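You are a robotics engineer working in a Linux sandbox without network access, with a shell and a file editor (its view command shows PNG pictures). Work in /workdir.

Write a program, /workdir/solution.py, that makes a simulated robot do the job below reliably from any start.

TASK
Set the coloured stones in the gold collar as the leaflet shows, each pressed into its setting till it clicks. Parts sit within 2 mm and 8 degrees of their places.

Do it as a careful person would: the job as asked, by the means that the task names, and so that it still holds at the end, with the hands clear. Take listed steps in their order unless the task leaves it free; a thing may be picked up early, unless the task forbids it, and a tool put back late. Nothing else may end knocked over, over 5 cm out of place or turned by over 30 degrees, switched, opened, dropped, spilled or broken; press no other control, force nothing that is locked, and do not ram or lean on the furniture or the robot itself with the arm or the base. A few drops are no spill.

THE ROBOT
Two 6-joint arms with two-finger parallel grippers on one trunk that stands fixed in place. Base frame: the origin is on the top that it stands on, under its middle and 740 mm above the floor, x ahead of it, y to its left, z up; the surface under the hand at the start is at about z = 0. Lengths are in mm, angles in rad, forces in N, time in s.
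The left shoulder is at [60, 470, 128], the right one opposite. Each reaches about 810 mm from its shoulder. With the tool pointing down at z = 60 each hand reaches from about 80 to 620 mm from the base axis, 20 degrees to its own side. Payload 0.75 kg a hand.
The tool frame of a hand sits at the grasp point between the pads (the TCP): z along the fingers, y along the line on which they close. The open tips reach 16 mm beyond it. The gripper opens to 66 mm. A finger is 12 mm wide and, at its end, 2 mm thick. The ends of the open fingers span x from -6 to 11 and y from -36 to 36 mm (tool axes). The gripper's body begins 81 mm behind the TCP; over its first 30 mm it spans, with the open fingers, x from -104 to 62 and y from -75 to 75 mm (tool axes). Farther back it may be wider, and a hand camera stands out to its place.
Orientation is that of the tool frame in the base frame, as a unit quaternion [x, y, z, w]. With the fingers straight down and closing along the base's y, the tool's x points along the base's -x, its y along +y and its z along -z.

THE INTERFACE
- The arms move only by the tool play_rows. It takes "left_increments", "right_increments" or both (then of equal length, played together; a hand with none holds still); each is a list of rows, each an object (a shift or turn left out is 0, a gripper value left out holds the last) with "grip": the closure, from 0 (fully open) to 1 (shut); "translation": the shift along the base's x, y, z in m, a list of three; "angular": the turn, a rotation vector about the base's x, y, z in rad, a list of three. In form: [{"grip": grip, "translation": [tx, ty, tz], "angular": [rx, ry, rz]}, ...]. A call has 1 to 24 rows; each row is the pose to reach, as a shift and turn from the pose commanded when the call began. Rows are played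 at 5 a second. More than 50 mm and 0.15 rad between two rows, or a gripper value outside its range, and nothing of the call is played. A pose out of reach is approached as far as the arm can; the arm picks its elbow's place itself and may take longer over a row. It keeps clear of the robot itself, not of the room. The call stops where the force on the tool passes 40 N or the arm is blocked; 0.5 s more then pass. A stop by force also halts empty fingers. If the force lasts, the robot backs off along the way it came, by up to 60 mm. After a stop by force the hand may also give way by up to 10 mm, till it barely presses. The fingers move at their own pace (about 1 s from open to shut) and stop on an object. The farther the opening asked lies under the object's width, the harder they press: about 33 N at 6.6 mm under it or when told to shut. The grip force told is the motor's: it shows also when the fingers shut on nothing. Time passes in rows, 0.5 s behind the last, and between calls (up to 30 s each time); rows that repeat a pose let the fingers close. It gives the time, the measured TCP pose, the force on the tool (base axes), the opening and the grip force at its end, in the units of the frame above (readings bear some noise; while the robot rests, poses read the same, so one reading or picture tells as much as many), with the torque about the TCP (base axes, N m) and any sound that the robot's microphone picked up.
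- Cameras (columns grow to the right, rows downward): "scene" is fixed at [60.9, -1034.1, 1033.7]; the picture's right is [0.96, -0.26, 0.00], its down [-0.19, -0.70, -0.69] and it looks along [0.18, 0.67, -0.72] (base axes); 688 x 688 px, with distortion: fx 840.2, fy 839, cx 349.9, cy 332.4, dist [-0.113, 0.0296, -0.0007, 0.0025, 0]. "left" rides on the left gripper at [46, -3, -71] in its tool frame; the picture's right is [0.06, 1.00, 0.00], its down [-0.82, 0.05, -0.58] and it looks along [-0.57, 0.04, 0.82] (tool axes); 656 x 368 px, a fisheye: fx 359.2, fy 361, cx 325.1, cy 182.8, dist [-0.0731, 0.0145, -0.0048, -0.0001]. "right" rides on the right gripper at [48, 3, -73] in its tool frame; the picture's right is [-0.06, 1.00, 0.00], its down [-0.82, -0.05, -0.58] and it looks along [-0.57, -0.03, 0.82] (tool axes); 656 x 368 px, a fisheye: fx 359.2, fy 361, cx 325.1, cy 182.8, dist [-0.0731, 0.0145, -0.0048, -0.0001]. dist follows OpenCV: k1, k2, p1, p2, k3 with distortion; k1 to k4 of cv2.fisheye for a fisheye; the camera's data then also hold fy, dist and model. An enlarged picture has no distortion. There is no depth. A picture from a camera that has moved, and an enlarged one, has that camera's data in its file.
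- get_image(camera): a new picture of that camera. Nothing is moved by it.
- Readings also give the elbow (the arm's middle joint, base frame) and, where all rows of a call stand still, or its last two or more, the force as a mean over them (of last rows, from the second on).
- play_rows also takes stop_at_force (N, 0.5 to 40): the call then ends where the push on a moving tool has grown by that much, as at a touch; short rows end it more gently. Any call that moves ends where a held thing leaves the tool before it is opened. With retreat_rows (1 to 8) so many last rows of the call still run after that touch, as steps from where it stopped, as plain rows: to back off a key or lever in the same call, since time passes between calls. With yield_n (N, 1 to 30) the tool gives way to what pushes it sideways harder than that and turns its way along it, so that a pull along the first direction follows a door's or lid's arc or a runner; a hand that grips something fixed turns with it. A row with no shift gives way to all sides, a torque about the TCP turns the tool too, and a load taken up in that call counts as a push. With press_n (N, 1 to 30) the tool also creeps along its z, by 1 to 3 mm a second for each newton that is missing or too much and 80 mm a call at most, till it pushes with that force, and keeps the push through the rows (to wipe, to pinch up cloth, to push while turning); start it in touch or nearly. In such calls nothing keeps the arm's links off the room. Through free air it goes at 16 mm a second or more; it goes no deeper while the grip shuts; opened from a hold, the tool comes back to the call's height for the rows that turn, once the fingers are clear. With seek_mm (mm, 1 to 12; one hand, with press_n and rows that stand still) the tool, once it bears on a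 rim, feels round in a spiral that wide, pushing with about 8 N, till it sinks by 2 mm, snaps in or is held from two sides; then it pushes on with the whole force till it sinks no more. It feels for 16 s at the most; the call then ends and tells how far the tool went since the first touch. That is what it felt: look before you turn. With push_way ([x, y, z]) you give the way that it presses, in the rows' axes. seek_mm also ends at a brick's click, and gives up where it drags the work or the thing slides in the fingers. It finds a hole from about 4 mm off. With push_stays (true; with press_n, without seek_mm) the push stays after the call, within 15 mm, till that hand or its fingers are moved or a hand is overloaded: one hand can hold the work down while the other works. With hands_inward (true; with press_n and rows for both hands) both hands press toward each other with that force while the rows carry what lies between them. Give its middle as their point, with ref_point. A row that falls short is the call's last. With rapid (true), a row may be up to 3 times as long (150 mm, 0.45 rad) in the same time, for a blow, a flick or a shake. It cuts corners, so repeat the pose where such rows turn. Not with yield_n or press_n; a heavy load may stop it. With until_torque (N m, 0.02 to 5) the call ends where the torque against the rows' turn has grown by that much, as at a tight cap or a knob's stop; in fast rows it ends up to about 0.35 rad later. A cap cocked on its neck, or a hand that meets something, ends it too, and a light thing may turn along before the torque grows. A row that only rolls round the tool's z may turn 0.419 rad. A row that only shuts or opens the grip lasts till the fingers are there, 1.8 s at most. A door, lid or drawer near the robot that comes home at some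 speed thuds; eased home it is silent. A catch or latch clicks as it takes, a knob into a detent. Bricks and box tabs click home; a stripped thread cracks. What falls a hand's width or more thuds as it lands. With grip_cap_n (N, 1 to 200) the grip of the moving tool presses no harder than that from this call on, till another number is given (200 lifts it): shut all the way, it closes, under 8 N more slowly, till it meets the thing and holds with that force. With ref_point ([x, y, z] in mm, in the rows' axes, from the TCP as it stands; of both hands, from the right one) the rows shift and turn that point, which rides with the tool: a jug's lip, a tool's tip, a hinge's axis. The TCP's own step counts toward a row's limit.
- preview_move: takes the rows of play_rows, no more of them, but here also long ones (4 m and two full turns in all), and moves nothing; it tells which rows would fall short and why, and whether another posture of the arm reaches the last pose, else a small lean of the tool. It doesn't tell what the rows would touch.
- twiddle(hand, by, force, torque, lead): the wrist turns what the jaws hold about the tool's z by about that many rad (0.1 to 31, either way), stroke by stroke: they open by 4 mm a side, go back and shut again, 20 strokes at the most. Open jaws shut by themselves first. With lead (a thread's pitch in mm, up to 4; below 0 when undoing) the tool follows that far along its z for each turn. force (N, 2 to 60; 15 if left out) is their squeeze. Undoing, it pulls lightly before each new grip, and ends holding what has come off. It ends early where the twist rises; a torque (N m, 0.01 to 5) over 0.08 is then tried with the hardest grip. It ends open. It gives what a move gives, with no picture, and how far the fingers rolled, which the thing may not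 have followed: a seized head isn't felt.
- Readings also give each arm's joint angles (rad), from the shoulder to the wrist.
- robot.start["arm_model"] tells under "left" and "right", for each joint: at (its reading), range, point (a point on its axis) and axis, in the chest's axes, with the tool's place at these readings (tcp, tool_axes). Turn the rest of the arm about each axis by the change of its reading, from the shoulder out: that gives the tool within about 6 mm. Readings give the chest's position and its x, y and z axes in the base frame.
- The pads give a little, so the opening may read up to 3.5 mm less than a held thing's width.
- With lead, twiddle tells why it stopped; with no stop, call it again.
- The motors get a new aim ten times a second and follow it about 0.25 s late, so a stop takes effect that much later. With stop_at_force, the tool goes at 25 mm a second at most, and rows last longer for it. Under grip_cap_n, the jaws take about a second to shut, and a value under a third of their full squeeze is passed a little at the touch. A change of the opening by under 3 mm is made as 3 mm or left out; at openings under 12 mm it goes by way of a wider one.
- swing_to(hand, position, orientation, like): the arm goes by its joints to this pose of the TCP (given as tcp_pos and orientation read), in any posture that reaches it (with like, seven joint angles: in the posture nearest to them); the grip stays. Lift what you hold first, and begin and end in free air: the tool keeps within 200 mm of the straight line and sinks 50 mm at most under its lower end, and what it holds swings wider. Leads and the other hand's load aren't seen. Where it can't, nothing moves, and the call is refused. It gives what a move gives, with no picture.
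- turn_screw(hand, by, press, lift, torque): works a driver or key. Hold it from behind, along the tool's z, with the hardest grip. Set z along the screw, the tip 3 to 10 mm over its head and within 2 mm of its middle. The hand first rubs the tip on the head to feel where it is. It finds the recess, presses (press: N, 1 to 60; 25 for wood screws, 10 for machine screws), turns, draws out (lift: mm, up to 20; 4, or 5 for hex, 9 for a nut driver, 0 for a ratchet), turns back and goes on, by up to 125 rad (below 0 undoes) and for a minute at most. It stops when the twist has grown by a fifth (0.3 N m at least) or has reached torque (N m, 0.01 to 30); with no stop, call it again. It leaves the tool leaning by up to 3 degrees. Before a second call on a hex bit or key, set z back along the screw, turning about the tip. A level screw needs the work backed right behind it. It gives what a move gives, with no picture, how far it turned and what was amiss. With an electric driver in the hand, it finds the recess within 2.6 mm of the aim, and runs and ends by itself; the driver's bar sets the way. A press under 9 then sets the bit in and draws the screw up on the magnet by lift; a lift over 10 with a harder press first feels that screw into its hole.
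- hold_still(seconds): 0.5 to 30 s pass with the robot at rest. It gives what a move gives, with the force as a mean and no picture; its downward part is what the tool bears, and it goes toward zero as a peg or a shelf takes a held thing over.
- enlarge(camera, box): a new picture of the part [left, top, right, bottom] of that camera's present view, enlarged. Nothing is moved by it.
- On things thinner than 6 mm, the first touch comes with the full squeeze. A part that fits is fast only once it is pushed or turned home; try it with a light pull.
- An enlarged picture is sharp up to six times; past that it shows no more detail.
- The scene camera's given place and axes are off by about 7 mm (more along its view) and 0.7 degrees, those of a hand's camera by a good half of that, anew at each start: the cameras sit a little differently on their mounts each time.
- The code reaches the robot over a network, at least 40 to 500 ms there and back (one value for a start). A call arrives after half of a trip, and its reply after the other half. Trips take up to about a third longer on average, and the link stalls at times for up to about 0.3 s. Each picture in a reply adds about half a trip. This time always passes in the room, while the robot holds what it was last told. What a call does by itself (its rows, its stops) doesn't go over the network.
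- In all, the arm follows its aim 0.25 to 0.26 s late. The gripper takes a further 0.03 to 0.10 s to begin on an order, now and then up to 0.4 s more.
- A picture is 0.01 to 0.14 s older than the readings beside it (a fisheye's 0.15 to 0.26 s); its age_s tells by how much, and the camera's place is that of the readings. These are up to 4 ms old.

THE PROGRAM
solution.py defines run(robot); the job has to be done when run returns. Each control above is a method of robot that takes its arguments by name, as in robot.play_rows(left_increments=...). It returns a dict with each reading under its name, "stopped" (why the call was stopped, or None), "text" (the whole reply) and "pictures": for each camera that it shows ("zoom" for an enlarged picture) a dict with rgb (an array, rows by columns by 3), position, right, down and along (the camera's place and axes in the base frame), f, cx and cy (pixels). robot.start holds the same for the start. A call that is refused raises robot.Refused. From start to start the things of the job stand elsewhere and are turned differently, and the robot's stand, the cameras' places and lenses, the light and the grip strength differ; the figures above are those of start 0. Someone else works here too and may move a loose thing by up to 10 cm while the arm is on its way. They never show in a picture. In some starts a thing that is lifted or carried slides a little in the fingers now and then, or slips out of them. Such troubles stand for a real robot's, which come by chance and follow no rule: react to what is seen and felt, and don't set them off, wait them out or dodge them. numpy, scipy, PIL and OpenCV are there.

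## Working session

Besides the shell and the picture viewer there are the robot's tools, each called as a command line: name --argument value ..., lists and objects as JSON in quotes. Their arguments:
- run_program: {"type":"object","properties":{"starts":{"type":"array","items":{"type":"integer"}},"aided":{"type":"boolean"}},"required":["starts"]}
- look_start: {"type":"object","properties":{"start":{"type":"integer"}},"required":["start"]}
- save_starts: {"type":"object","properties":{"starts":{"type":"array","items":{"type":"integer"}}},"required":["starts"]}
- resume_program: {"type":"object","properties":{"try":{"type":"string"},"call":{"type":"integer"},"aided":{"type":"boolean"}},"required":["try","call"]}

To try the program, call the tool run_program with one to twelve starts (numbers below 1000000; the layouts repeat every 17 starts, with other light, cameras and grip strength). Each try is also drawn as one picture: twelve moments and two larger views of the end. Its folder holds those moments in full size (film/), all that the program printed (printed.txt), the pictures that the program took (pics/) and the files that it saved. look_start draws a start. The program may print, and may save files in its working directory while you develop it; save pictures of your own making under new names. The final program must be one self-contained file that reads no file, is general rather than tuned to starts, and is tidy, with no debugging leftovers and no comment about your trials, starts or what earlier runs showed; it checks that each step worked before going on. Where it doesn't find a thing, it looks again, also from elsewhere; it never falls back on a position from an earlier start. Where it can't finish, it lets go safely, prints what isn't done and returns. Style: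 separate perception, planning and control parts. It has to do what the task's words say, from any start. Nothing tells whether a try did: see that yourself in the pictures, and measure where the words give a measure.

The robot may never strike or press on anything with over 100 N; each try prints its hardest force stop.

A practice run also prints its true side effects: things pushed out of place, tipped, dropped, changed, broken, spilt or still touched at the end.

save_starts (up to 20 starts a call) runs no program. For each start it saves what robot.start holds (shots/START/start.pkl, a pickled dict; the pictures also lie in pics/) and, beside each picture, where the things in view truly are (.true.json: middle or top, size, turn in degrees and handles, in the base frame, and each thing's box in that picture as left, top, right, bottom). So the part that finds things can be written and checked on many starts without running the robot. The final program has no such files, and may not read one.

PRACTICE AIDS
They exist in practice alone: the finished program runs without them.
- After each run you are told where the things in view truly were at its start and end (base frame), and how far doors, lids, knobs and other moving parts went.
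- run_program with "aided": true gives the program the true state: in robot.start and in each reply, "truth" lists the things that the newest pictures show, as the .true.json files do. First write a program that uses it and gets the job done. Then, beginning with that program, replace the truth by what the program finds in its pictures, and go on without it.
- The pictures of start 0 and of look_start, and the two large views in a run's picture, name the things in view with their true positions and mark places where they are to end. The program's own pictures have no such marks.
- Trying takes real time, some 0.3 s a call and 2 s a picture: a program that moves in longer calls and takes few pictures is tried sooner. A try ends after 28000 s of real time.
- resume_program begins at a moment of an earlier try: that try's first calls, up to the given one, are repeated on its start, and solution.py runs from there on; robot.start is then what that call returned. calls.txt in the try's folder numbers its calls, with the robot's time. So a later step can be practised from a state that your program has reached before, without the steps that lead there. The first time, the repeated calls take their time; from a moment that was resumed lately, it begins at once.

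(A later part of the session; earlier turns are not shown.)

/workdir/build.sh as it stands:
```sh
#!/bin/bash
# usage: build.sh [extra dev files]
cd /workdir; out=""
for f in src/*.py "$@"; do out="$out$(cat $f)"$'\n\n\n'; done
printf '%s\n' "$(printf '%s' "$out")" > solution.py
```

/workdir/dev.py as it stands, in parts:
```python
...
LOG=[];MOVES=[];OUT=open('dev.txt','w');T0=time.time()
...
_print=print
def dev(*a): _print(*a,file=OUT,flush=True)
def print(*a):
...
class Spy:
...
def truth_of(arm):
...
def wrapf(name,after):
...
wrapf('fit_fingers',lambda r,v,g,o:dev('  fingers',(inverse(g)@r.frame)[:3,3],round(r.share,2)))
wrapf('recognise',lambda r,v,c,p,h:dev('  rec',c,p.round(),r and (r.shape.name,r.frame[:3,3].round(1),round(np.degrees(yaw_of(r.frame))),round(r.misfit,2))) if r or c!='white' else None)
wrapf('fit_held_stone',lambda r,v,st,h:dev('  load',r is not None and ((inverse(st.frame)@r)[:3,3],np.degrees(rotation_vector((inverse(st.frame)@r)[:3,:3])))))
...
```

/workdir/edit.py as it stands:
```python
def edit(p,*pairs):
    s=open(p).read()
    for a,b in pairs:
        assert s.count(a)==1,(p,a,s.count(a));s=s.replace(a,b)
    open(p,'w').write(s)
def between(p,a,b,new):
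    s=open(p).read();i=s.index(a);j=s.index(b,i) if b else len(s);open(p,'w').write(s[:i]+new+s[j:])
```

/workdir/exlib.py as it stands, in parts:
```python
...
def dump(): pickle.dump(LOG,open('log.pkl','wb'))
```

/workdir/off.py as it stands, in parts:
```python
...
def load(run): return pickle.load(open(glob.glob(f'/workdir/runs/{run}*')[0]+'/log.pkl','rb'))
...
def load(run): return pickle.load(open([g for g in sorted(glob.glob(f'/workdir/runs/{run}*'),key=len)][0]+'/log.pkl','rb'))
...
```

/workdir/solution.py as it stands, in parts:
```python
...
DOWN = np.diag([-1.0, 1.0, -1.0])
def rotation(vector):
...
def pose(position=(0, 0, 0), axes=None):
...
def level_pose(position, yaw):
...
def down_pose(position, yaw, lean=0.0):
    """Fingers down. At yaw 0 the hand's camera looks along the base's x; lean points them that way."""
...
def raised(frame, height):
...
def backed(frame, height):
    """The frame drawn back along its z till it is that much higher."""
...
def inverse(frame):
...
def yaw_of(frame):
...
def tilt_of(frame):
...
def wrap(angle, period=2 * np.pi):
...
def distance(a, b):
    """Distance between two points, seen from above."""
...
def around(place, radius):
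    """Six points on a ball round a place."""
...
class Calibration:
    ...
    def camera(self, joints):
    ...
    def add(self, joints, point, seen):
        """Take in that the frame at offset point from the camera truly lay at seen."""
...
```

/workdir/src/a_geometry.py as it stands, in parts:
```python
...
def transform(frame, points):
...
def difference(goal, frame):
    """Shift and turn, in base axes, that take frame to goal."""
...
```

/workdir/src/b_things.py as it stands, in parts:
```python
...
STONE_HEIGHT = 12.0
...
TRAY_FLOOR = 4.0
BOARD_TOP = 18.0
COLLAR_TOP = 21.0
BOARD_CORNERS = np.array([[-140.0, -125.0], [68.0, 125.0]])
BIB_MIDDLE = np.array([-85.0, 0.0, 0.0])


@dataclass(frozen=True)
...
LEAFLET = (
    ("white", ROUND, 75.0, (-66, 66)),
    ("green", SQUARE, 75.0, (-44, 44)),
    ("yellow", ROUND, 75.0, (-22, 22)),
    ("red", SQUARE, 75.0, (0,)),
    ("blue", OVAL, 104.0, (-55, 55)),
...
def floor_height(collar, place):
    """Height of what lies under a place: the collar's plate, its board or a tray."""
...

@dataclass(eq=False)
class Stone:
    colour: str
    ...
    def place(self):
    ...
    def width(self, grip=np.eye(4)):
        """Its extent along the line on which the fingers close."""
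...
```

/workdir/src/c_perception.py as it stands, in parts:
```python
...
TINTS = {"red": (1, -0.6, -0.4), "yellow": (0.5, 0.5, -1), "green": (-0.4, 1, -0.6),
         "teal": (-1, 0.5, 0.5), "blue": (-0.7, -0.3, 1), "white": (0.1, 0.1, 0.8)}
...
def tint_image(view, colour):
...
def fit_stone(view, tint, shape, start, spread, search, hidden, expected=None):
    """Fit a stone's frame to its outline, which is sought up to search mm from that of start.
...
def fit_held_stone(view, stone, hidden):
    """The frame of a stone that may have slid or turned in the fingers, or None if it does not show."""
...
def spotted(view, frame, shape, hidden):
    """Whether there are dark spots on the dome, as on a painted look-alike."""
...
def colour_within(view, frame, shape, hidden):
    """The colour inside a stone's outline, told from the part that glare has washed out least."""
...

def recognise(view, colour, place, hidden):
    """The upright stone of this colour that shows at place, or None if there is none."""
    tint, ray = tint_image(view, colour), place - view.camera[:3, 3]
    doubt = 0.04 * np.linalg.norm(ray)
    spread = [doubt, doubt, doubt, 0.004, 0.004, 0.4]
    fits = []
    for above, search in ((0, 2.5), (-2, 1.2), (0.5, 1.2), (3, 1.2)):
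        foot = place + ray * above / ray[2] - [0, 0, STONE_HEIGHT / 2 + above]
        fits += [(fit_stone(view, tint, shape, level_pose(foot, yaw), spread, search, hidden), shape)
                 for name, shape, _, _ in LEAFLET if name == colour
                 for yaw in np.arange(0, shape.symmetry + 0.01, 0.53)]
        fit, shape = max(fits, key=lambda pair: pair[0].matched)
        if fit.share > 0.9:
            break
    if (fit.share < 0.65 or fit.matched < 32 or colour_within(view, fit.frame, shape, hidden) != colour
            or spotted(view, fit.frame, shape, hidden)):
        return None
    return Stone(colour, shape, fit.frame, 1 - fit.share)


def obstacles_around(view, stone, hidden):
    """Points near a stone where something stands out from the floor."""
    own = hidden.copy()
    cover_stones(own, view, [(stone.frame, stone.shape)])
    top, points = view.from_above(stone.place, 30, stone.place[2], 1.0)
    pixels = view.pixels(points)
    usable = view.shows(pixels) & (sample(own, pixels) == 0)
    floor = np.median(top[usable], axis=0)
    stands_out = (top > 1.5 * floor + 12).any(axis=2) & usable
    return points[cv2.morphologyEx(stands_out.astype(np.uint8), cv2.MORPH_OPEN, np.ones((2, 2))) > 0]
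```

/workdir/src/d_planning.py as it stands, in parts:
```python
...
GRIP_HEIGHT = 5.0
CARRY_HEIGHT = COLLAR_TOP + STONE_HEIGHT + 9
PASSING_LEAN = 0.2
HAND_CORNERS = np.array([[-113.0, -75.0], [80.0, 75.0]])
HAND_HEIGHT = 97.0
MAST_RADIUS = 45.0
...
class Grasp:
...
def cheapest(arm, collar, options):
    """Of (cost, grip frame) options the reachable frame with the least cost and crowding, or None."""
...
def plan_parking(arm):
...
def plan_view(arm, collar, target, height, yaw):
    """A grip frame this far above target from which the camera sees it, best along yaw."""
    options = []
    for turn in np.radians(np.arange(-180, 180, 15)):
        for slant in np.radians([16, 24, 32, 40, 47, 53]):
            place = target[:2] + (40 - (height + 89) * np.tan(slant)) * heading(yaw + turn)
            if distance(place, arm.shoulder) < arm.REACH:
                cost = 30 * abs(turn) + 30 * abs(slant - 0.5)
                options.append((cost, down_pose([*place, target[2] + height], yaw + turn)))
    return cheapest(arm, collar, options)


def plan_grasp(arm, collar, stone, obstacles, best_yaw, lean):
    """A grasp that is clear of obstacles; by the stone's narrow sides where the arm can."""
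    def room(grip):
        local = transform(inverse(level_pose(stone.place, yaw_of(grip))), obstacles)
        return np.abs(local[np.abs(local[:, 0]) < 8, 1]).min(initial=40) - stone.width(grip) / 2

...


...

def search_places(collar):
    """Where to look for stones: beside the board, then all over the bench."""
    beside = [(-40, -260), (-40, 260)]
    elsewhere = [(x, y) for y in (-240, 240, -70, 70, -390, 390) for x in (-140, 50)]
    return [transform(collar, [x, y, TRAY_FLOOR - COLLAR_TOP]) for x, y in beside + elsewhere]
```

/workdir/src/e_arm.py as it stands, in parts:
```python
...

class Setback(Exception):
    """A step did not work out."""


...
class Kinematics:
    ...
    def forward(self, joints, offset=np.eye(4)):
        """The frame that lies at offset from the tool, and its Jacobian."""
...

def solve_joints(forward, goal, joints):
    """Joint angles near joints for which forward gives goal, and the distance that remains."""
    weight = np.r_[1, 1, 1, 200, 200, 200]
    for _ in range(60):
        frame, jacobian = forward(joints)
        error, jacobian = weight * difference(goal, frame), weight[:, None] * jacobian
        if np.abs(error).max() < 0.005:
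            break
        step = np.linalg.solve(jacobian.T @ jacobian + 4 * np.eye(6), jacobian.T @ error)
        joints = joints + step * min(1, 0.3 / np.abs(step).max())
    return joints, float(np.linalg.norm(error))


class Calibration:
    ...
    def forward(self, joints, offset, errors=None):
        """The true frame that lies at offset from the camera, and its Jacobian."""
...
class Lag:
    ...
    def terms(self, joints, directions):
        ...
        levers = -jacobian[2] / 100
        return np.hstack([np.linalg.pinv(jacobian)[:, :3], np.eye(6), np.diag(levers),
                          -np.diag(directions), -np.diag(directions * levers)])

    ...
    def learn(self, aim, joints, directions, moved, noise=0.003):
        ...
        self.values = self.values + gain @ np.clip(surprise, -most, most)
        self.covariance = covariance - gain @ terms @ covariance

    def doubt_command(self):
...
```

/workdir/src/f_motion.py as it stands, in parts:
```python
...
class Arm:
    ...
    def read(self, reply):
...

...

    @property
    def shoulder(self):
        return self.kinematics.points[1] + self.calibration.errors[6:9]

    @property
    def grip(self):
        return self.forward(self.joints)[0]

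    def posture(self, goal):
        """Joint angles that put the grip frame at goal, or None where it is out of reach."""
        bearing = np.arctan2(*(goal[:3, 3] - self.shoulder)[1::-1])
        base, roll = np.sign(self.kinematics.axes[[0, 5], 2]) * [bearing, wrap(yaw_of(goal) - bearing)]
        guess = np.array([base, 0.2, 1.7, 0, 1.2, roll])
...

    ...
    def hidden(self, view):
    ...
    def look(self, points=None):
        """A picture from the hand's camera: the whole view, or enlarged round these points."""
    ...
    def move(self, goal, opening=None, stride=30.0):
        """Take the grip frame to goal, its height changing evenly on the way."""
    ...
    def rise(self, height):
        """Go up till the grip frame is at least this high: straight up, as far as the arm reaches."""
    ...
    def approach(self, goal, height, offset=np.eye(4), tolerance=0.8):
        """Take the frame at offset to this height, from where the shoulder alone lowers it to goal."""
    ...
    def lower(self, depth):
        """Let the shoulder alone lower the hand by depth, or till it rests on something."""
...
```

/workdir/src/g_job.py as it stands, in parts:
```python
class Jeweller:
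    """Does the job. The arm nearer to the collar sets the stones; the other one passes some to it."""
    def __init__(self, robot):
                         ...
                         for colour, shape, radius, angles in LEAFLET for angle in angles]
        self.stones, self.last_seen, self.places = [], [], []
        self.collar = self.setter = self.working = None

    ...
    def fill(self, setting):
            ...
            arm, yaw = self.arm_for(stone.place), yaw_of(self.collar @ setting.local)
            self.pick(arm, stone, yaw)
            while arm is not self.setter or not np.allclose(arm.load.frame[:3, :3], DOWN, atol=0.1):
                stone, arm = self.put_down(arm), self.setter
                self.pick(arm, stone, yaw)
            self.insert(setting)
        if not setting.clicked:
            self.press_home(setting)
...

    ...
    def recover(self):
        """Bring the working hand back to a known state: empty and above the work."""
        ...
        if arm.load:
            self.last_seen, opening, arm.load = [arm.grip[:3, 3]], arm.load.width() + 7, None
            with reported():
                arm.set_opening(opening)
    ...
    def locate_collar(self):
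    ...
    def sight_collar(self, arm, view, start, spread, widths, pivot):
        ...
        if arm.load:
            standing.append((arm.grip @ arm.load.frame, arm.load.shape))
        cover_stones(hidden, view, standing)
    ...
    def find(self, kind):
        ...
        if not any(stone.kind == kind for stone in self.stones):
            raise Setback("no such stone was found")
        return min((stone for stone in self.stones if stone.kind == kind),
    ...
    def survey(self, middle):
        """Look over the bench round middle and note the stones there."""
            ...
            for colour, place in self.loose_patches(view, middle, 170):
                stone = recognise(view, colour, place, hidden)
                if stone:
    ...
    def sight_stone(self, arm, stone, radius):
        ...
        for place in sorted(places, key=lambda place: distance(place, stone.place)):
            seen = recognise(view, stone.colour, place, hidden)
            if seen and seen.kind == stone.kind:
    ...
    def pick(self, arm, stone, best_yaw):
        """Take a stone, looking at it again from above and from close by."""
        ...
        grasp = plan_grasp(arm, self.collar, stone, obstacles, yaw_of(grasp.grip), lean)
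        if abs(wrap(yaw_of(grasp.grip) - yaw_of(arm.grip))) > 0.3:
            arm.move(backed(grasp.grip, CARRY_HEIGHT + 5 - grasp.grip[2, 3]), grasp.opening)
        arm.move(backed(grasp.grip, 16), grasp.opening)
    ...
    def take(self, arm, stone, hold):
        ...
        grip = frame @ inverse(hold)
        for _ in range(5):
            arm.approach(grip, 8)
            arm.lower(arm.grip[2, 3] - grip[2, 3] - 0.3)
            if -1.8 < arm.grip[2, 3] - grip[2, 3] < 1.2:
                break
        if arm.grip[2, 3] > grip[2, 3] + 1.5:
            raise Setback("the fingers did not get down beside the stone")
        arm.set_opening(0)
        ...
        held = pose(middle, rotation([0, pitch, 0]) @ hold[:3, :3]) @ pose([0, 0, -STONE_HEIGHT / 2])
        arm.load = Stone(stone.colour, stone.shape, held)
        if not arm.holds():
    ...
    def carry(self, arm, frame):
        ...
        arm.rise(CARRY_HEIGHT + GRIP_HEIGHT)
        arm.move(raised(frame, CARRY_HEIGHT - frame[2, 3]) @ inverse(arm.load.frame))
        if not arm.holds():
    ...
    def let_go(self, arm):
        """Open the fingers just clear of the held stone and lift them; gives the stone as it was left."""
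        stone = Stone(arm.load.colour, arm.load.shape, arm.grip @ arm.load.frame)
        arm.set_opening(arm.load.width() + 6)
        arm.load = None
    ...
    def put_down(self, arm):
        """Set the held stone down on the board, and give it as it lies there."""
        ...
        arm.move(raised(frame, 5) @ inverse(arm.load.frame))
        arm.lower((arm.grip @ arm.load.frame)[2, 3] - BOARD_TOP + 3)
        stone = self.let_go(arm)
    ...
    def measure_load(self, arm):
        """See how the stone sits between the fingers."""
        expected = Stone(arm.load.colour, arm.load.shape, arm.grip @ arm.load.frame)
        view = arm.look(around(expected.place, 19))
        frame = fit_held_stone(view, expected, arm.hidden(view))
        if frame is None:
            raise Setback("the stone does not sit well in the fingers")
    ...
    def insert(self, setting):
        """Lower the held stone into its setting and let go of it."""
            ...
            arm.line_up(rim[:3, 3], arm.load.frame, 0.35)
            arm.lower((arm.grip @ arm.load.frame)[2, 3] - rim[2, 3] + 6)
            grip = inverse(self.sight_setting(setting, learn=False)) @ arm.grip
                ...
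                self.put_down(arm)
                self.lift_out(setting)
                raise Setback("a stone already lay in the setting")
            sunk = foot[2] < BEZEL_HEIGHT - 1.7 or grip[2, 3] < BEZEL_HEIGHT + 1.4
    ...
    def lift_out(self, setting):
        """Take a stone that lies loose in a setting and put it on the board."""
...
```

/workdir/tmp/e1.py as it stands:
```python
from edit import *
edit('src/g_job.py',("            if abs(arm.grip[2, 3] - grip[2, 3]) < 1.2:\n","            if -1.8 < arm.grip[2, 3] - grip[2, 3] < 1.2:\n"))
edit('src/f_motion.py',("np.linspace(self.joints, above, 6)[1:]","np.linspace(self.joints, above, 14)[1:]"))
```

```bash
cd /workdir && sed -n 424,445p runs/023_start658/dev.txt | cut -c1-200; grep -n "teal" runs/023_start658/dev.txt | head -20 | cut -c1-200; cat sheet.py; python sheet.py runs/023_start658 330 92 93 94 95 116 117 126 127 128
```

```text
 [128] call 595 left survey 
 [129] call 596 left survey 
 [130] call 600 right survey 
 [131] call 601 right survey 
 [132] call 602 right survey 
 [133] call 605 right survey 
 [134] call 606 right survey 
 [135] call 607 right survey 
 [136] call 608 right survey 
 [137] call 611 right survey 
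 [138] call 612 right survey 
 [139] call 613 right survey 
  rec teal [141.  45.  10.] ('oval', array([141.5,  46.9,   1.8]), 28, 0.0)
 [140] call 616 right sight_stone ('teal oval stone', [118.0, 55.0, 10.0], -64.0, 0)
  rec teal [143.  45.  10.] ('oval', array([142.8,  45. ,   3.5]), 27, 0.02)
 [141] call 619 right sight_stone ('teal oval stone', [118.0, 55.0, 10.0], -64.0, 0)
  rec teal [143.  45.  10.] ('oval', array([142.9,  45. ,   4.3]), 27, 0.0)
  lined [0.36 0.53 0.  ] call 624
  lowered 8.4 [-193.56  -29.86   -9.87] 2.9 take
  lined [0.04 0.54 0.  ] call 629
  lowered 9.1 [-193.04  -30.5   -12.77] 0.4 take
  picked teal oval stone [-0.39  0.    3.83] 16.3 call 631
91:  rec teal [251.  74.  10.] ('oval', array([252.8,  74. ,   1.6]), 87, 0.02)
329: [78] call 447 left sight_stone ('teal oval stone', [228.0, 85.0, 10.0], -4.0, 0)
330:  rec teal [249.  75.  10.] ('oval', array([249.3,  75.4,   4.9]), 87, 0.05)
331: [79] call 450 left sight_stone ('teal oval stone', [228.0, 85.0, 10.0], -4.0, 0)
332:  rec teal [250.  75.  10.] ('oval', array([249.7,  75.1,   5.6]), 87, 0.16)
338:  picked teal oval stone [2.64 0.   4.08] 16.3 call 460
341:  rec teal [227. -75.  24.] ('oval', array([227.2, -75.1,  18.2]), -33, 0.0)
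342: [81] call 476 right sight_stone ('teal oval stone', [202.0, -65.0, 24.0], -124.0, 0)
343:  rec teal [228. -75.  24.] ('oval', array([228.1, -75.3,  18.3]), -34, 0.02)
346:  picked teal oval stone [0.26 0.   3.57] 16.3 call 479
347: [82] call 482 right measure_load ('teal oval stone', [283.0, -190.0, 48.0], -57.0, 1)
368:>> teal oval stone at -33 degrees: clicked
412:>> teal oval stone at +33 degrees: no such stone was found
436:  rec teal [141.  45.  10.] ('oval', array([141.5,  46.9,   1.8]), 28, 0.0)
437: [140] call 616 right sight_stone ('teal oval stone', [118.0, 55.0, 10.0], -64.0, 0)
438:  rec teal [143.  45.  10.] ('oval', array([142.8,  45. ,   3.5]), 27, 0.02)
439: [141] call 619 right sight_stone ('teal oval stone', [118.0, 55.0, 10.0], -64.0, 0)
440:  rec teal [143.  45.  10.] ('oval', array([142.9,  45. ,   4.3]), 27, 0.0)
445:  picked teal oval stone [-0.39  0.    3.83] 16.3 call 631
446: [142] call 634 right measure_load ('teal oval stone', [282.0, -146.0, 47.0], -123.0, 0)
import cv2,sys,pickle,numpy as np
from PIL import Image,ImageDraw
L=pickle.load(open(f'/workdir/runs/{sys.argv[1]}/log.pkl','rb'))[0];H=int(sys.argv[2]);idx=[int(x) for x in sys.argv[3:]]
x=y=0;W=Image.new('RGB',(1300,H*8))
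for i in idx:
    im=Image.fromarray(cv2.imdecode(L[i]['pic']['rgb'],1));im=im.resize((im.width*H//im.height,H),Image.LANCZOS);ImageDraw.Draw(im).text((3,3),f"{i} {L[i]['tag']}",fill=(255,0,255))
    if x+im.width>1300: x=0;y+=H
    W.paste(im,(x,y));x+=im.width
W.crop((0,0,1300,y+H)).save('/workdir/tmp/m.png')Traceback (most recent call last):
  File "/workdir/sheet.py", line 3, in <module>
    L=pickle.load(open(f'/workdir/runs/{sys.argv[1]}/log.pkl','rb'))[0];H=int(sys.argv[2]);idx=[int(x) for x in sys.argv[3:]]
                  ~~~~^^^^^^^^^^^^^^^^^^^^^^^^^^^^^^^^^^^^^^^^^^^^^
FileNotFoundError: [Errno 2] No such file or directory: '/workdir/runs/runs/023_start658/log.pkl'
```

```bash
cd /workdir && cat > tmp/t30.py <<'E'
import pickle,numpy as np
np.set_printoptions(suppress=True,linewidth=200,precision=3)
L=pickle.load(open('runs/023_start325/learn.pkl','rb'))
for l in L:
    if l[0]>0: print(l[1:])
E
python tmp/t30.py
```

```text
(array([1.12 , 0.879, 0.196, 0.   , 2.095, 1.116]), array([1.12 , 0.879, 0.196, 0.   , 2.095, 1.116]), array([0., 0., 0., 0., 0., 0.]), array([ True,  True,  True,  True,  True,  True]), 0.01)
(array([ 0.005, -0.377,  2.023, -0.   ,  1.488,  0.004]), array([-0.016, -0.356,  1.985,  0.026,  1.514, -0.02 ]), array([-1.   , -1.   ,  1.   , -0.008,  1.   , -1.   ]), array([ True,  True,  True, False, False,  True]))
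(array([ 1.296,  0.521,  1.068, -0.005,  1.573,  0.034]), array([1.287, 0.506, 1.072, 0.021, 1.585, 0.027]), array([ 1.   ,  1.   , -1.   , -1.   ,  1.   ,  0.841]), array([ True,  True,  True, False,  True, False]))
```

```bash
cd /workdir && python sheet.py 023_start658 260 92 93 94 95 116 117 118 126 127 128 129 137 138 139
```

```text
(no output)
```

View /workdir/tmp/m.png

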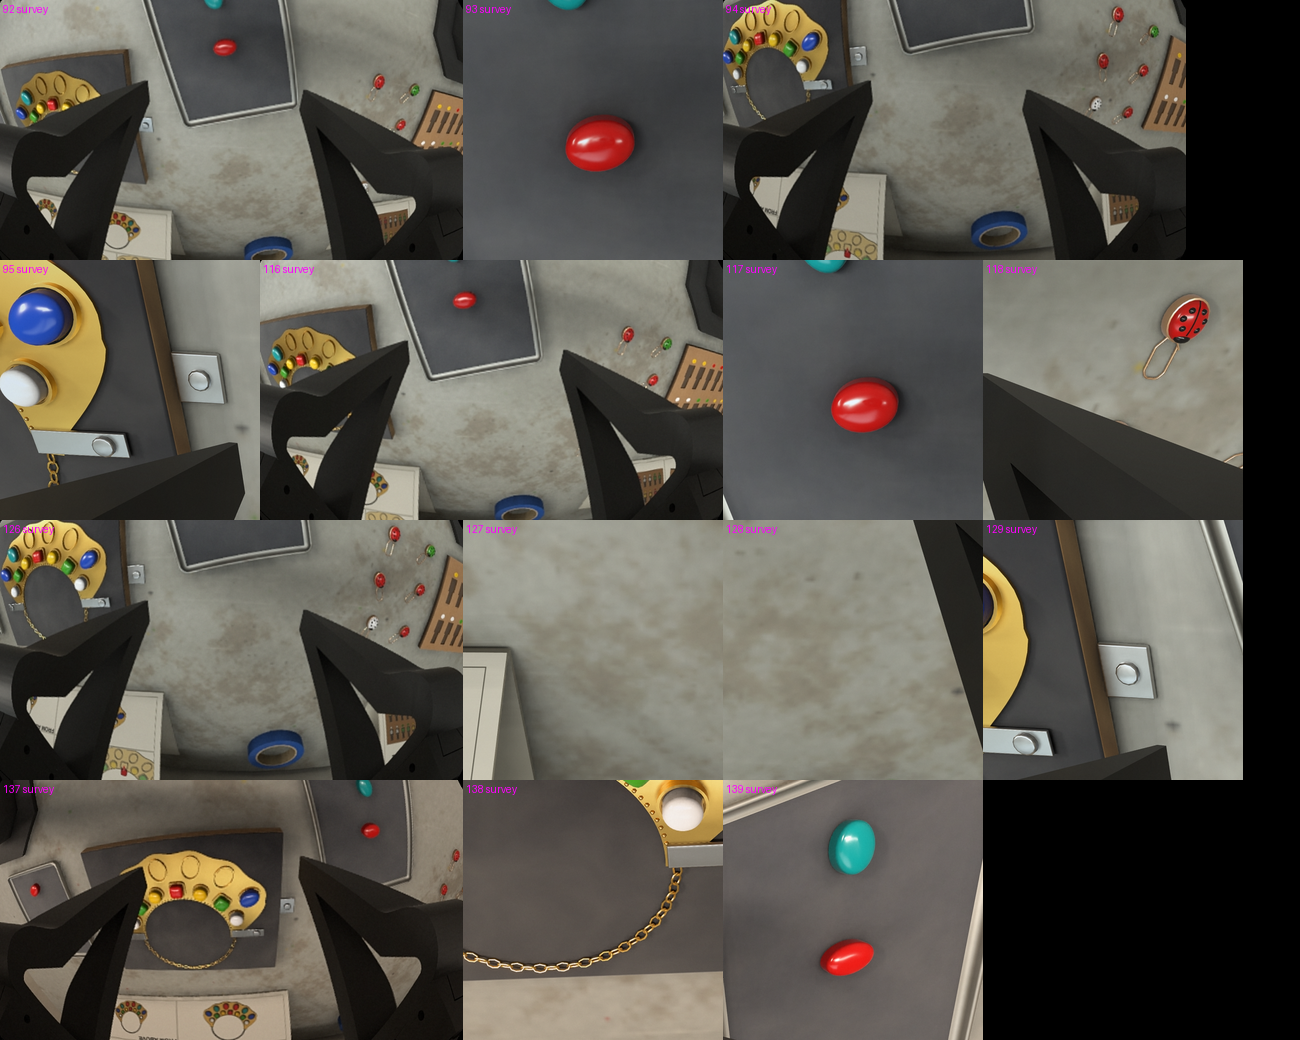

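```bash
cd /workdir && cat > tmp/e2.py <<'E'
from edit import *
edit('src/e_arm.py',
('''def solve_joints(forward, goal, joints):
    """Joint angles near joints for which forward gives goal, and the distance that remains."""
    weight = np.r_[1, 1, 1, 200, 200, 200]
    for _ in range(60):
        frame, jacobian = forward(joints)
        error, jacobian = weight * difference(goal, frame), weight[:, None] * jacobian
        if np.abs(error).max() < 0.005:
            break
        step = np.linalg.solve(jacobian.T @ jacobian + 4 * np.eye(6), jacobian.T @ error)
        joints = joints + step * min(1, 0.3 / np.abs(step).max())
''','''def damped_inverse(jacobian, damping):
    """Gives the joints' steps for a step of the tool; they stay small even with the arm stretched."""
    weighted = TURN_WEIGHT[:, None] * jacobian
    return np.linalg.solve(weighted.T @ weighted + damping ** 2 * np.eye(6), weighted.T) * TURN_WEIGHT


def solve_joints(forward, goal, joints):
    """Joint angles near joints for which forward gives goal, and the distance that remains."""
    for _ in range(60):
        frame, jacobian = forward(joints)
        error = difference(goal, frame)
        if np.abs(TURN_WEIGHT * error).max() < 0.005:
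            break
        step = damped_inverse(jacobian, 2) @ error
        joints = joints + step * 0.3 / max(np.abs(step).max(), 0.3)
'''),
("float(np.linalg.norm(error))","float(np.linalg.norm(TURN_WEIGHT * error))"),
("class Setback(Exception):","TURN_WEIGHT = np.r_[1, 1, 1, 200, 200, 200]\n\n\nclass Setback(Exception):"),
("np.linalg.pinv(jacobian)[:, :3]","damped_inverse(jacobian, 8)[:, :3]"),
("        self.covariance = covariance - gain @ terms @ covariance\n",
 "        kept = np.eye(len(covariance)) - gain @ terms\n        self.covariance = kept @ covariance @ kept.T + noise ** 2 * gain @ gain.T\n"))
edit('src/d_planning.py',
("cost = 30 * abs(turn) + 30 * abs(slant - 0.5)","cost = 30 * abs(turn) + 150 * abs(slant - 0.55)"),
('''    """Where to look for stones: beside the board, then all over the bench."""
    beside = [(-40, -260), (-40, 260)]
    elsewhere = [(x, y) for y in (-240, 240, -70, 70, -390, 390) for x in (-140, 50)]
    return [transform(collar, [x, y, TRAY_FLOOR - COLLAR_TOP]) for x, y in beside + elsewhere]
''','''    """Where to look for stones: beside the board, then all over the bench."""
    beside = [(-60, -260), (-60, 260)]
    elsewhere = [(x, y) for y in (-240, 240, -70, 70, -390, 390) for x in (-140, 50)]
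    return [transform(collar, [x, y, TRAY_FLOOR - COLLAR_TOP]) for x, y in beside + elsewhere]
'''))
edit('src/g_job.py',
('''        for _ in range(5):
            arm.approach(grip, 8)
            arm.lower(arm.grip[2, 3] - grip[2, 3] - 0.3)
            if -1.8 < arm.grip[2, 3] - grip[2, 3] < 1.2:
                break
        if arm.grip[2, 3] > grip[2, 3] + 1.5:
''','''        extra = -0.3
        for _ in range(5):
            arm.approach(grip, 8)
            arm.lower(arm.grip[2, 3] - grip[2, 3] + extra)
            short = arm.grip[2, 3] - grip[2, 3]
            if -1.8 < short < 1.2:
                break
            extra += 0.6 * np.clip(short, -2, 2)
        if short > 1.5:
'''))
E
PYTHONPATH=. python tmp/e2.py && ./build.sh && python sheet.py 021_start4 320 $(python -c "
import pickle;L=pickle.load(open('runs/021_start4/log.pkl','rb'))[0]
print(*[i for i,l in enumerate(L) if l['tag']=='run'])") ; cat runs/021_start4/printed.txt | cut -c1-250
```

```text
red square stone [217. -24.  47.] [('red square stone', [231.0, -79.0, 30.0], 0)]
red oval stone [ 255. -114.   47.] [('red oval stone', [260.0, -190.0, 24.0], 0)]
yellow round stone [236. -17.  47.] [('yellow round stone', [305.0, -45.0, 24.0], 0)]
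blue oval stone [ 232. -128.   47.] [('blue oval stone', [208.0, -191.0, 24.0], 180)]
white round stone [252. -76.  47.] [('white round stone', [248.0, -133.0, 28.0], 20)]
white round stone [269.  23.  47.] [('white round stone', [277.0, -37.0, 24.0], 0)]
```

View /workdir/tmp/m.png

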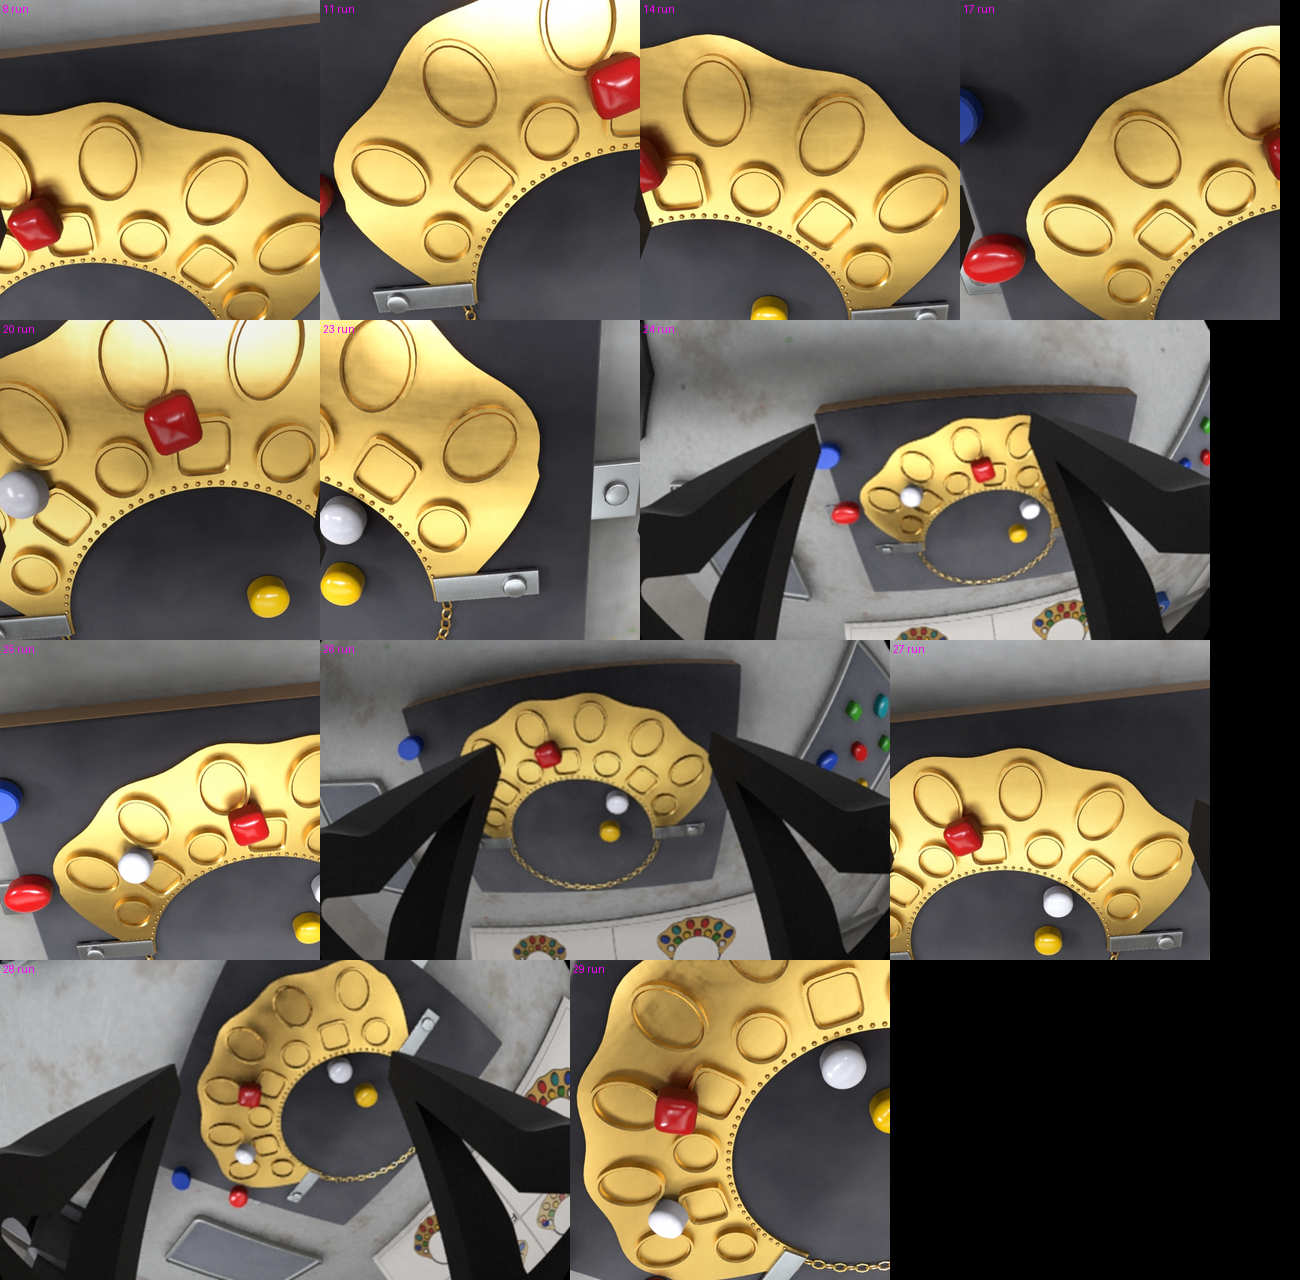

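```bash
cd /workdir && mkdir -p bak/src_06 && cp src/*.py bak/src_06/ && cat > tmp/e3.py <<'E'
from edit import *
edit('src/b_things.py',
('''@dataclass(eq=False)
class Stone:''','''def lying_frame(middle, yaw, tilt):
    """The frame of a stone that has rolled by tilt about its long axis."""
    return pose(middle, rotation([0, 0, yaw]) @ rotation([tilt, 0, 0])) @ pose([0, 0, -STONE_HEIGHT / 2])


@dataclass(eq=False)
class Stone:'''),
('''    @property
    def kind(self):
        return self.colour, self.shape

    def frame_like''','''    @property
    def bottom(self):
        return transform(self.frame, self.shape.body)[:, 2].min()

    @property
    def kind(self):
        return self.colour, self.shape

    def at(self, frame):
        return Stone(self.colour, self.shape, frame)

    def frame_like'''))
between('src/c_perception.py','def recognise(','def obstacles_around','''def match_stone(view, colour, place, hidden, tilt, give):
    """The stone of this colour that shows at place, lying at this tilt give or take, or None."""
    tint, ray = tint_image(view, colour), place - view.camera[:3, 3]
    doubt = 0.04 * np.linalg.norm(ray)
    spread = [doubt, doubt, doubt, give, give, 0.4]
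    fits = []
    for above, search in ((0, 2.5), (-2, 1.2), (0.5, 1.2), (3, 1.2)):
        middle = place + ray * above / ray[2] - [0, 0, above]
        fits += [(fit_stone(view, tint, shape, lying_frame(middle, yaw, tilt), spread, search, hidden), shape)
                 for name, shape, _, _ in LEAFLET if name == colour
                 for yaw in np.arange(0, 6 if tilt == ON_SIDE else shape.symmetry + 0.01, 0.53)]
        fit, shape = max(fits, key=lambda pair: pair[0].matched)
        if fit.share > 0.9:
            break
    if fit.share < 0.65 or fit.matched < 32 or colour_within(view, fit.frame, shape, hidden) != colour:
        return None
    return Stone(colour, shape, fit.frame, 1 - fit.share)


def recognise(view, colour, place, hidden, may_have_fallen):
    """The stone of this colour that shows at place, or None if there is none."""
    ways = ((0.0, 0.004), (ON_SIDE, 0.004), (0.0, 0.2))[:3 if may_have_fallen else 1]
    stones = [stone for way in ways if (stone := match_stone(view, colour, place, hidden, *way))]
    stone = min(stones, key=lambda stone: stone.misfit, default=None)
    if stone is None or (tilt_of(stone.frame) < FALLEN and spotted(view, stone.frame, stone.shape, hidden)):
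        return None
    return stone


''')
edit('src/b_things.py',("BIB_MIDDLE = np.array([-85.0, 0.0, 0.0])\n","BIB_MIDDLE = np.array([-85.0, 0.0, 0.0])\nFALLEN, ON_SIDE, ON_DOME = np.pi / 4, np.pi / 2, np.pi\n"))
between('src/d_planning.py','def plan_grasp(','def search_places','''def ways_to_grasp(collar, stone, best_yaw, lean):
    """Cost, yaw and lean of the hand. A fallen stone is taken so that leaning the other way stands it up."""
    if tilt_of(stone.frame) < FALLEN:
        first, step = (yaw_of(stone.frame), np.pi / 2) if stone.shape.symmetry else (best_yaw, np.pi / 12)
        return [(4 * abs(wrap(yaw - best_yaw)), yaw, lean) for yaw in first + np.arange(0, 6.28, step)]
    dome_ahead = np.arctan2(stone.frame[1, 0], stone.frame[0, 0]) - np.pi / 2
    shares = (1, 0.5, 0) if floor_height(collar, stone.place) >= BOARD_TOP else (0,)
    return [(100 * (1 - share) + 4 * abs(wrap(yaw - best_yaw)), yaw, share * most)
            for yaw, most in zip((dome_ahead, dome_ahead + np.pi), LEANS) for share in shares]


def plan_grasp(arm, collar, stone, obstacles, best_yaw, lean):
    """A grasp that is clear of obstacles; by the stone's narrow sides where the arm can."""
    def room(grip):
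        local = transform(inverse(level_pose(stone.place, yaw_of(grip))), obstacles)
        return np.abs(local[np.abs(local[:, 0]) < 8, 1]).min(initial=40) - stone.width(grip) / 2

    options = []
    for cost, *angles in ways_to_grasp(collar, stone, best_yaw, lean):
        grip = down_pose(stone.place, *angles) @ pose([0, 0, STONE_HEIGHT / 2 - GRIP_HEIGHT])
        wide = stone.width(grip) - 2 * stone.shape.half_width
        options.append((cost + 6 * max(11 - room(grip), 0) + 6 * wide, grip))
    grip = cheapest(arm, collar, options)
    if grip is None:
        raise Setback(f"the {stone} is out of the {arm.side} arm's reach")
    hold = inverse(grip) @ stone.frame_like(grip @ pose(axes=DOWN))
    return Grasp(grip, hold, stone.width(grip) + np.clip(2 * (room(grip) - 4), 6, 11))


def plan_rest(arm, collar, stones):
    """A frame for the held stone, as upright as the hand can lean, on a board's corner that both arms reach."""
    side, held = -np.sign(collar[1, 3]), arm.load.frame
    lean = np.clip(np.arctan2(-held[0, 2], -held[2, 2]), *LEANS)
    options = []
    for rank, (x, y) in enumerate(((-112, 102), (-124, 76), (-86, 110))):
        spot = transform(collar, [x, side * y, BOARD_TOP - COLLAR_TOP])
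        gap = min([distance(stone.place, spot) for stone in stones], default=100)
        for turn in np.radians(np.arange(-180, 180, 20)):
            grip = down_pose((0, 0, 0), yaw_of(arm.grip) + turn, lean)
            lying = arm.load.at(grip @ held)
            grip = pose(spot - [*lying.place[:2], lying.bottom]) @ grip
            stretch = distance(backed(grip, 180)[:3, 3], arm.shoulder) - (arm.REACH - 50)
            options.append((20 * rank + 10 * max(32 - gap, 0) + 4 * abs(turn) + max(stretch, 0), grip))
    grip = cheapest(arm, collar, options)
    if grip is None:
        raise Setback(f"the {arm.side} arm reaches no free place on the board")
    return grip @ held


''')
edit('src/d_planning.py',("PASSING_LEAN = 0.2\n","PASSING_LEAN = 0.2\nLEANS = (-0.6, 0.75)\n"))
edit('src/f_motion.py',('''    def posture(self, goal):''','''    @property
    def held(self):
        """The load, with its frame in the base frame."""
        return self.load.at(self.grip @ self.load.frame)

    def posture(self, goal):'''))
edit('src/g_job.py',
("        self.stones, self.last_seen, self.places = [], [], []\n","        self.stones, self.last_seen, self.places, self.fallen = [], [], [], set()\n"),
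('''            self.pick(arm, stone, yaw)
            while arm is not self.setter or not np.allclose(arm.load.frame[:3, :3], DOWN, atol=0.1):
                stone, arm = self.put_down(arm), self.setter
                self.pick(arm, stone, yaw)
            self.insert(setting)
''','''            for _ in range(5):
                self.pick(arm, stone, yaw)
                if arm is self.setter and np.allclose(arm.load.frame[:3, :3], DOWN, atol=0.1):
                    break
                stone, arm = self.put_down(arm), self.setter
            else:
                raise Setback("the stone could not be taken upright")
            self.insert(setting)
'''),
('''            self.last_seen, opening, arm.load = [arm.grip[:3, 3]], arm.load.width() + 7, None
''','''            self.fallen.add(arm.load.colour)
            self.last_seen, opening, arm.load = [arm.grip[:3, 3]], arm.load.width() + 7, None
'''),
("standing.append((arm.grip @ arm.load.frame, arm.load.shape))","standing.append((arm.held.frame, arm.load.shape))"),
('''            raise Setback("no such stone was found")''','''            self.fallen.add(kind[0])
            raise Setback("no such stone was found")'''),
("recognise(view, colour, place, hidden)","recognise(view, colour, place, hidden, colour in self.fallen)"),
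("recognise(view, stone.colour, place, hidden)","recognise(view, stone.colour, place, hidden, stone.colour in self.fallen)"),
("        if abs(wrap(yaw_of(grasp.grip) - yaw_of(arm.grip))) > 0.3:\n","        if np.linalg.norm(difference(grasp.grip, arm.grip)[3:]) > 0.3:\n"),
("arm.load = Stone(stone.colour, stone.shape, held)","arm.load = stone.at(held)"),
("arm.move(raised(frame, CARRY_HEIGHT - frame[2, 3]) @ inverse(arm.load.frame))","arm.move(raised(frame, CARRY_HEIGHT - arm.load.at(frame).bottom) @ inverse(arm.load.frame))"),
("stone = Stone(arm.load.colour, arm.load.shape, arm.grip @ arm.load.frame)\n        arm.set","stone = arm.held\n        arm.set"),
("arm.lower((arm.grip @ arm.load.frame)[2, 3] - BOARD_TOP + 3)","arm.lower(arm.held.bottom - BOARD_TOP + 3)"),
('''        expected = Stone(arm.load.colour, arm.load.shape, arm.grip @ arm.load.frame)
        view = arm.look(around(expected.place, 19))
        frame = fit_held_stone(view, expected, arm.hidden(view))
''','''        view = arm.look(around(arm.held.place, 19))
        frame = fit_held_stone(view, arm.held, arm.hidden(view))
'''),
("arm.lower((arm.grip @ arm.load.frame)[2, 3] - rim[2, 3] + 6)","arm.lower(arm.held.frame[2, 3] - rim[2, 3] + 6)"),
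('''        self.lift_out(setting)
        raise Setback("no click was heard")''','''        self.fallen.add(setting.colour)
        self.lift_out(setting)
        raise Setback("no click was heard")'''))
edit('dev.py',("wrapf('recognise',lambda r,v,c,p,h:dev('  rec',c,p.round(),r and (r.shape.name,r.frame[:3,3].round(1),round(np.degrees(yaw_of(r.frame))),round(r.misfit,2))) if r or c!='white' else None)",
"wrapf('recognise',lambda r,v,c,p,h,f:dev('  rec',c,p.round(),r and (r.shape.name,r.place.round(1),round(np.degrees(np.arctan2(r.frame[1,0],r.frame[0,0]))),'tilt',round(np.degrees(tilt_of(r.frame))),round(r.misfit,2))) if r or c!='white' else None)"))
E
PYTHONPATH=. python tmp/e3.py && cat > tumble.py <<'E'
# experiment: turn stones on their sides and domes, look at them from several poses, leave them on the board/plate/bench
def looks(J,arm,place):
    for h,y in((180,0),(100,1.0)):
        g=plan_view(arm,J.collar,np.array([*place[:2],21.]),h,y)
        if g is not None: arm.rise(70);arm.move(g,66);arm.look(around(place,40))
    arm.move(down_pose([*place[:2],57],0.3),66);arm.look(around(place,50))
    arm.move(down_pose([*place[:2],42],0.3),40);arm.look(around(place,22));arm.rise(60)
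FLIP=pose([0,0,12],rotation([np.pi,0,0]))
def run(robot):
    global JOB
    robot=Spy(robot);J=JOB=Jeweller(robot);rng=np.random.default_rng(int(abs(robot.start['right_tcp_pos'][0])*10))
    try:
        for arm in sorted(J.arms,key=lambda arm:abs(arm.grip[1,3])): arm.move(plan_parking(arm),66)
        J.locate_collar();arm=J.setter;J.survey(J.places[0]);J.fallen=set(TINTS)
        sight=J.sight_stone
        def flipped(arm,stone,radius):
            s,o=sight(arm,stone,radius);return s.at(s.frame@FLIP),o
        spots=[(-100,-100),(-20,-20),(-95,0),(-20,25),(-60,-80),(-75,45),(-175,-40)]
        for n,stone in enumerate(list(J.stones)):
          try:
            J.sight_stone=sight;J.pick(arm,stone,0);stone=J.put_down(arm)
            for step in range(2):
                J.sight_stone=flipped;J.pick(arm,stone,0);stone=J.put_down(arm);looks(J,arm,stone.place)
                _print(stone,step,truth_of(arm))
            J.sight_stone=sight;stone.frame=lying_frame(stone.place,0,0);J.pick(arm,stone,0)
            goal=transform(J.collar,[*spots[n%7],0]);arm.rise(55);arm.move(down_pose([*goal[:2],44],0));J.let_go(arm);looks(J,arm,goal+[0,0,6]);_print(stone,'left',truth_of(arm))
          except Setback as e: _print(stone,e);J.recover()
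    finally: pickle.dump((LOG,MOVES),open('log.pkl','wb'))
E
./build.sh dev.py tumble.py && python -c "import ast;ast.parse(open('solution.py').read())"
```

```text
(no output)
```

run_program --starts '[4,12]' --aided true

```text
start 4: the program ran to its end; ended at 275 s after 180 calls; force stops 0; side effects: none; picture: runs/024_start4/film.png
truly, at the start (base frame, mm): white round stone middle [359.0, -316.0, 10.0], turned -88.0 degrees; green square stone middle [241.0, 258.0, 10.0], turned 65.0 degrees; yellow round stone middle [294.0, 234.0, 10.0], turned 3.0 degrees; red square stone middle [382.0, -358.0, 10.0], turned -55.0 degrees; yellow round stone middle [301.0, -309.0, 10.0], turned -18.0 degrees; green square stone middle [208.0, 187.0, 10.0], turned 61.0 degrees; white round stone middle [350.0, -394.0, 10.0], turned 65.0 degrees; blue oval stone middle [261.0, 163.0, 10.0], turned 37.0 degrees; teal oval stone middle [303.0, 186.0, 10.0], turned -44.0 degrees; red oval stone middle [251.0, 210.0, 10.0], turned -26.0 degrees; red oval stone middle [269.0, -345.0, 10.0], turned 25.0 degrees; teal oval stone middle [199.0, 234.0, 10.0], turned -104.0 degrees; blue oval stone middle [292.0, -387.0, 10.0], turned 3.0 degrees; white ladybird earring middle [409.0, 447.0, 5.0], turned -48.0 degrees; red ladybird earring middle [344.0, 446.0, 5.0], turned -132.0 degrees; green ladybird earring middle [412.0, 373.0, 5.0], turned -109.0 degrees
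truly, at the end (base frame, mm): white round stone middle [306.0, -339.0, 10.0], turned -87.0 degrees; green square stone middle [241.0, 258.0, 10.0], turned 65.0 degrees; yellow round stone middle [294.0, 234.0, 10.0], turned 3.0 degrees; red square stone middle [197.0, 48.0, 26.0], turned 155.0 degrees; yellow round stone middle [53.0, 14.0, 8.0], turned -140.0 degrees; green square stone middle [208.0, 187.0, 10.0], turned 61.0 degrees; white round stone middle [185.0, 7.0, 26.0], turned -130.0 degrees; blue oval stone middle [261.0, 163.0, 10.0], turned 37.0 degrees; teal oval stone middle [303.0, 186.0, 10.0], turned -44.0 degrees; red oval stone middle [251.0, 210.0, 10.0], turned -26.0 degrees; red oval stone middle [182.0, 105.0, 7.0], turned -7.0 degrees; teal oval stone middle [199.0, 234.0, 10.0], turned -104.0 degrees; blue oval stone middle [216.0, 39.0, 27.0], turned -90.0 degrees; stone tray middle [325.0, -351.0, 6.0], turned -97.0 degrees; red ladybird earring middle [344.0, 446.0, 5.0], turned -132.0 degrees; red ladybird earring middle [271.0, 449.0, 5.0], turned -129.0 degrees
red square stone 0 ('red square stone', [202.0, 29.0, 26.0], -22.0, 90)
red square stone the stone is not where it was
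red oval stone the stone is not where it was
yellow round stone the stone is not where it was
blue oval stone the stone is not where it was
white round stone the stone is not where it was
white round stone the stone is not where it was

start 12: the program ran to its end; ended at 244 s after 168 calls; force stops 0; side effects: none; picture: runs/024_start12/film.png
truly, at the start (base frame, mm): white round stone middle [308.0, -383.0, 10.0], turned -79.0 degrees; green square stone middle [135.0, 100.0, 10.0], turned 105.0 degrees; yellow round stone middle [191.0, 115.0, 10.0], turned 43.0 degrees; red square stone middle [338.0, -421.0, 10.0], turned -45.0 degrees; yellow round stone middle [250.0, -386.0, 10.0], turned -9.0 degrees; green square stone middle [156.0, 25.0, 10.0], turned 101.0 degrees; white round stone middle [312.0, -461.0, 10.0], turned 74.0 degrees; blue oval stone middle [212.0, 40.0, 10.0], turned 77.0 degrees; teal oval stone middle [228.0, 85.0, 10.0], turned -4.0 degrees; red oval stone middle [173.0, 70.0, 10.0], turned 14.0 degrees; red oval stone middle [224.0, -426.0, 10.0], turned 34.0 degrees; teal oval stone middle [118.0, 55.0, 10.0], turned -64.0 degrees; blue oval stone middle [254.0, -464.0, 10.0], turned 12.0 degrees; leaflet middle [554.0, 560.0, 133.0], turned -90.0 degrees; stone tray middle [281.0, -424.0, 6.0], turned -88.0 degrees; white ladybird earring middle [409.0, 347.0, 5.0], turned -48.0 degrees
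truly, at the end (base frame, mm): white round stone middle [199.0, -65.0, 30.0], turned -92.0 degrees; green square stone middle [135.0, 100.0, 10.0], turned 105.0 degrees; yellow round stone middle [191.0, 115.0, 10.0], turned 43.0 degrees; red square stone middle [193.0, -51.0, 24.0], turned -46.0 degrees; yellow round stone middle [213.0, -90.0, 24.0], turned -3.0 degrees; green square stone middle [156.0, 25.0, 10.0], turned 101.0 degrees; white round stone middle [187.0, -72.0, 26.0], turned 107.0 degrees; blue oval stone middle [212.0, 40.0, 10.0], turned 77.0 degrees; teal oval stone middle [228.0, 85.0, 10.0], turned -4.0 degrees; red oval stone middle [173.0, 70.0, 10.0], turned 14.0 degrees; red oval stone middle [231.0, -63.0, 24.0], turned 0.0 degrees; teal oval stone middle [118.0, 55.0, 10.0], turned -64.0 degrees; blue oval stone middle [212.0, -68.0, 24.0], turned -31.0 degrees; stone tray middle [173.0, 70.0, 6.0], turned -75.0 degrees; drying card middle [275.0, 560.0, 6.0], turned -90.0 degrees; red ladybird earring middle [344.0, 346.0, 5.0], turned -132.0 degrees
red square stone the stone is not where it was
red oval stone the stone is not where it was
yellow round stone the stone is not where it was
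blue oval stone the stone is not where it was
white round stone the stone is not where it was
white round stone the stone is not where it was
```

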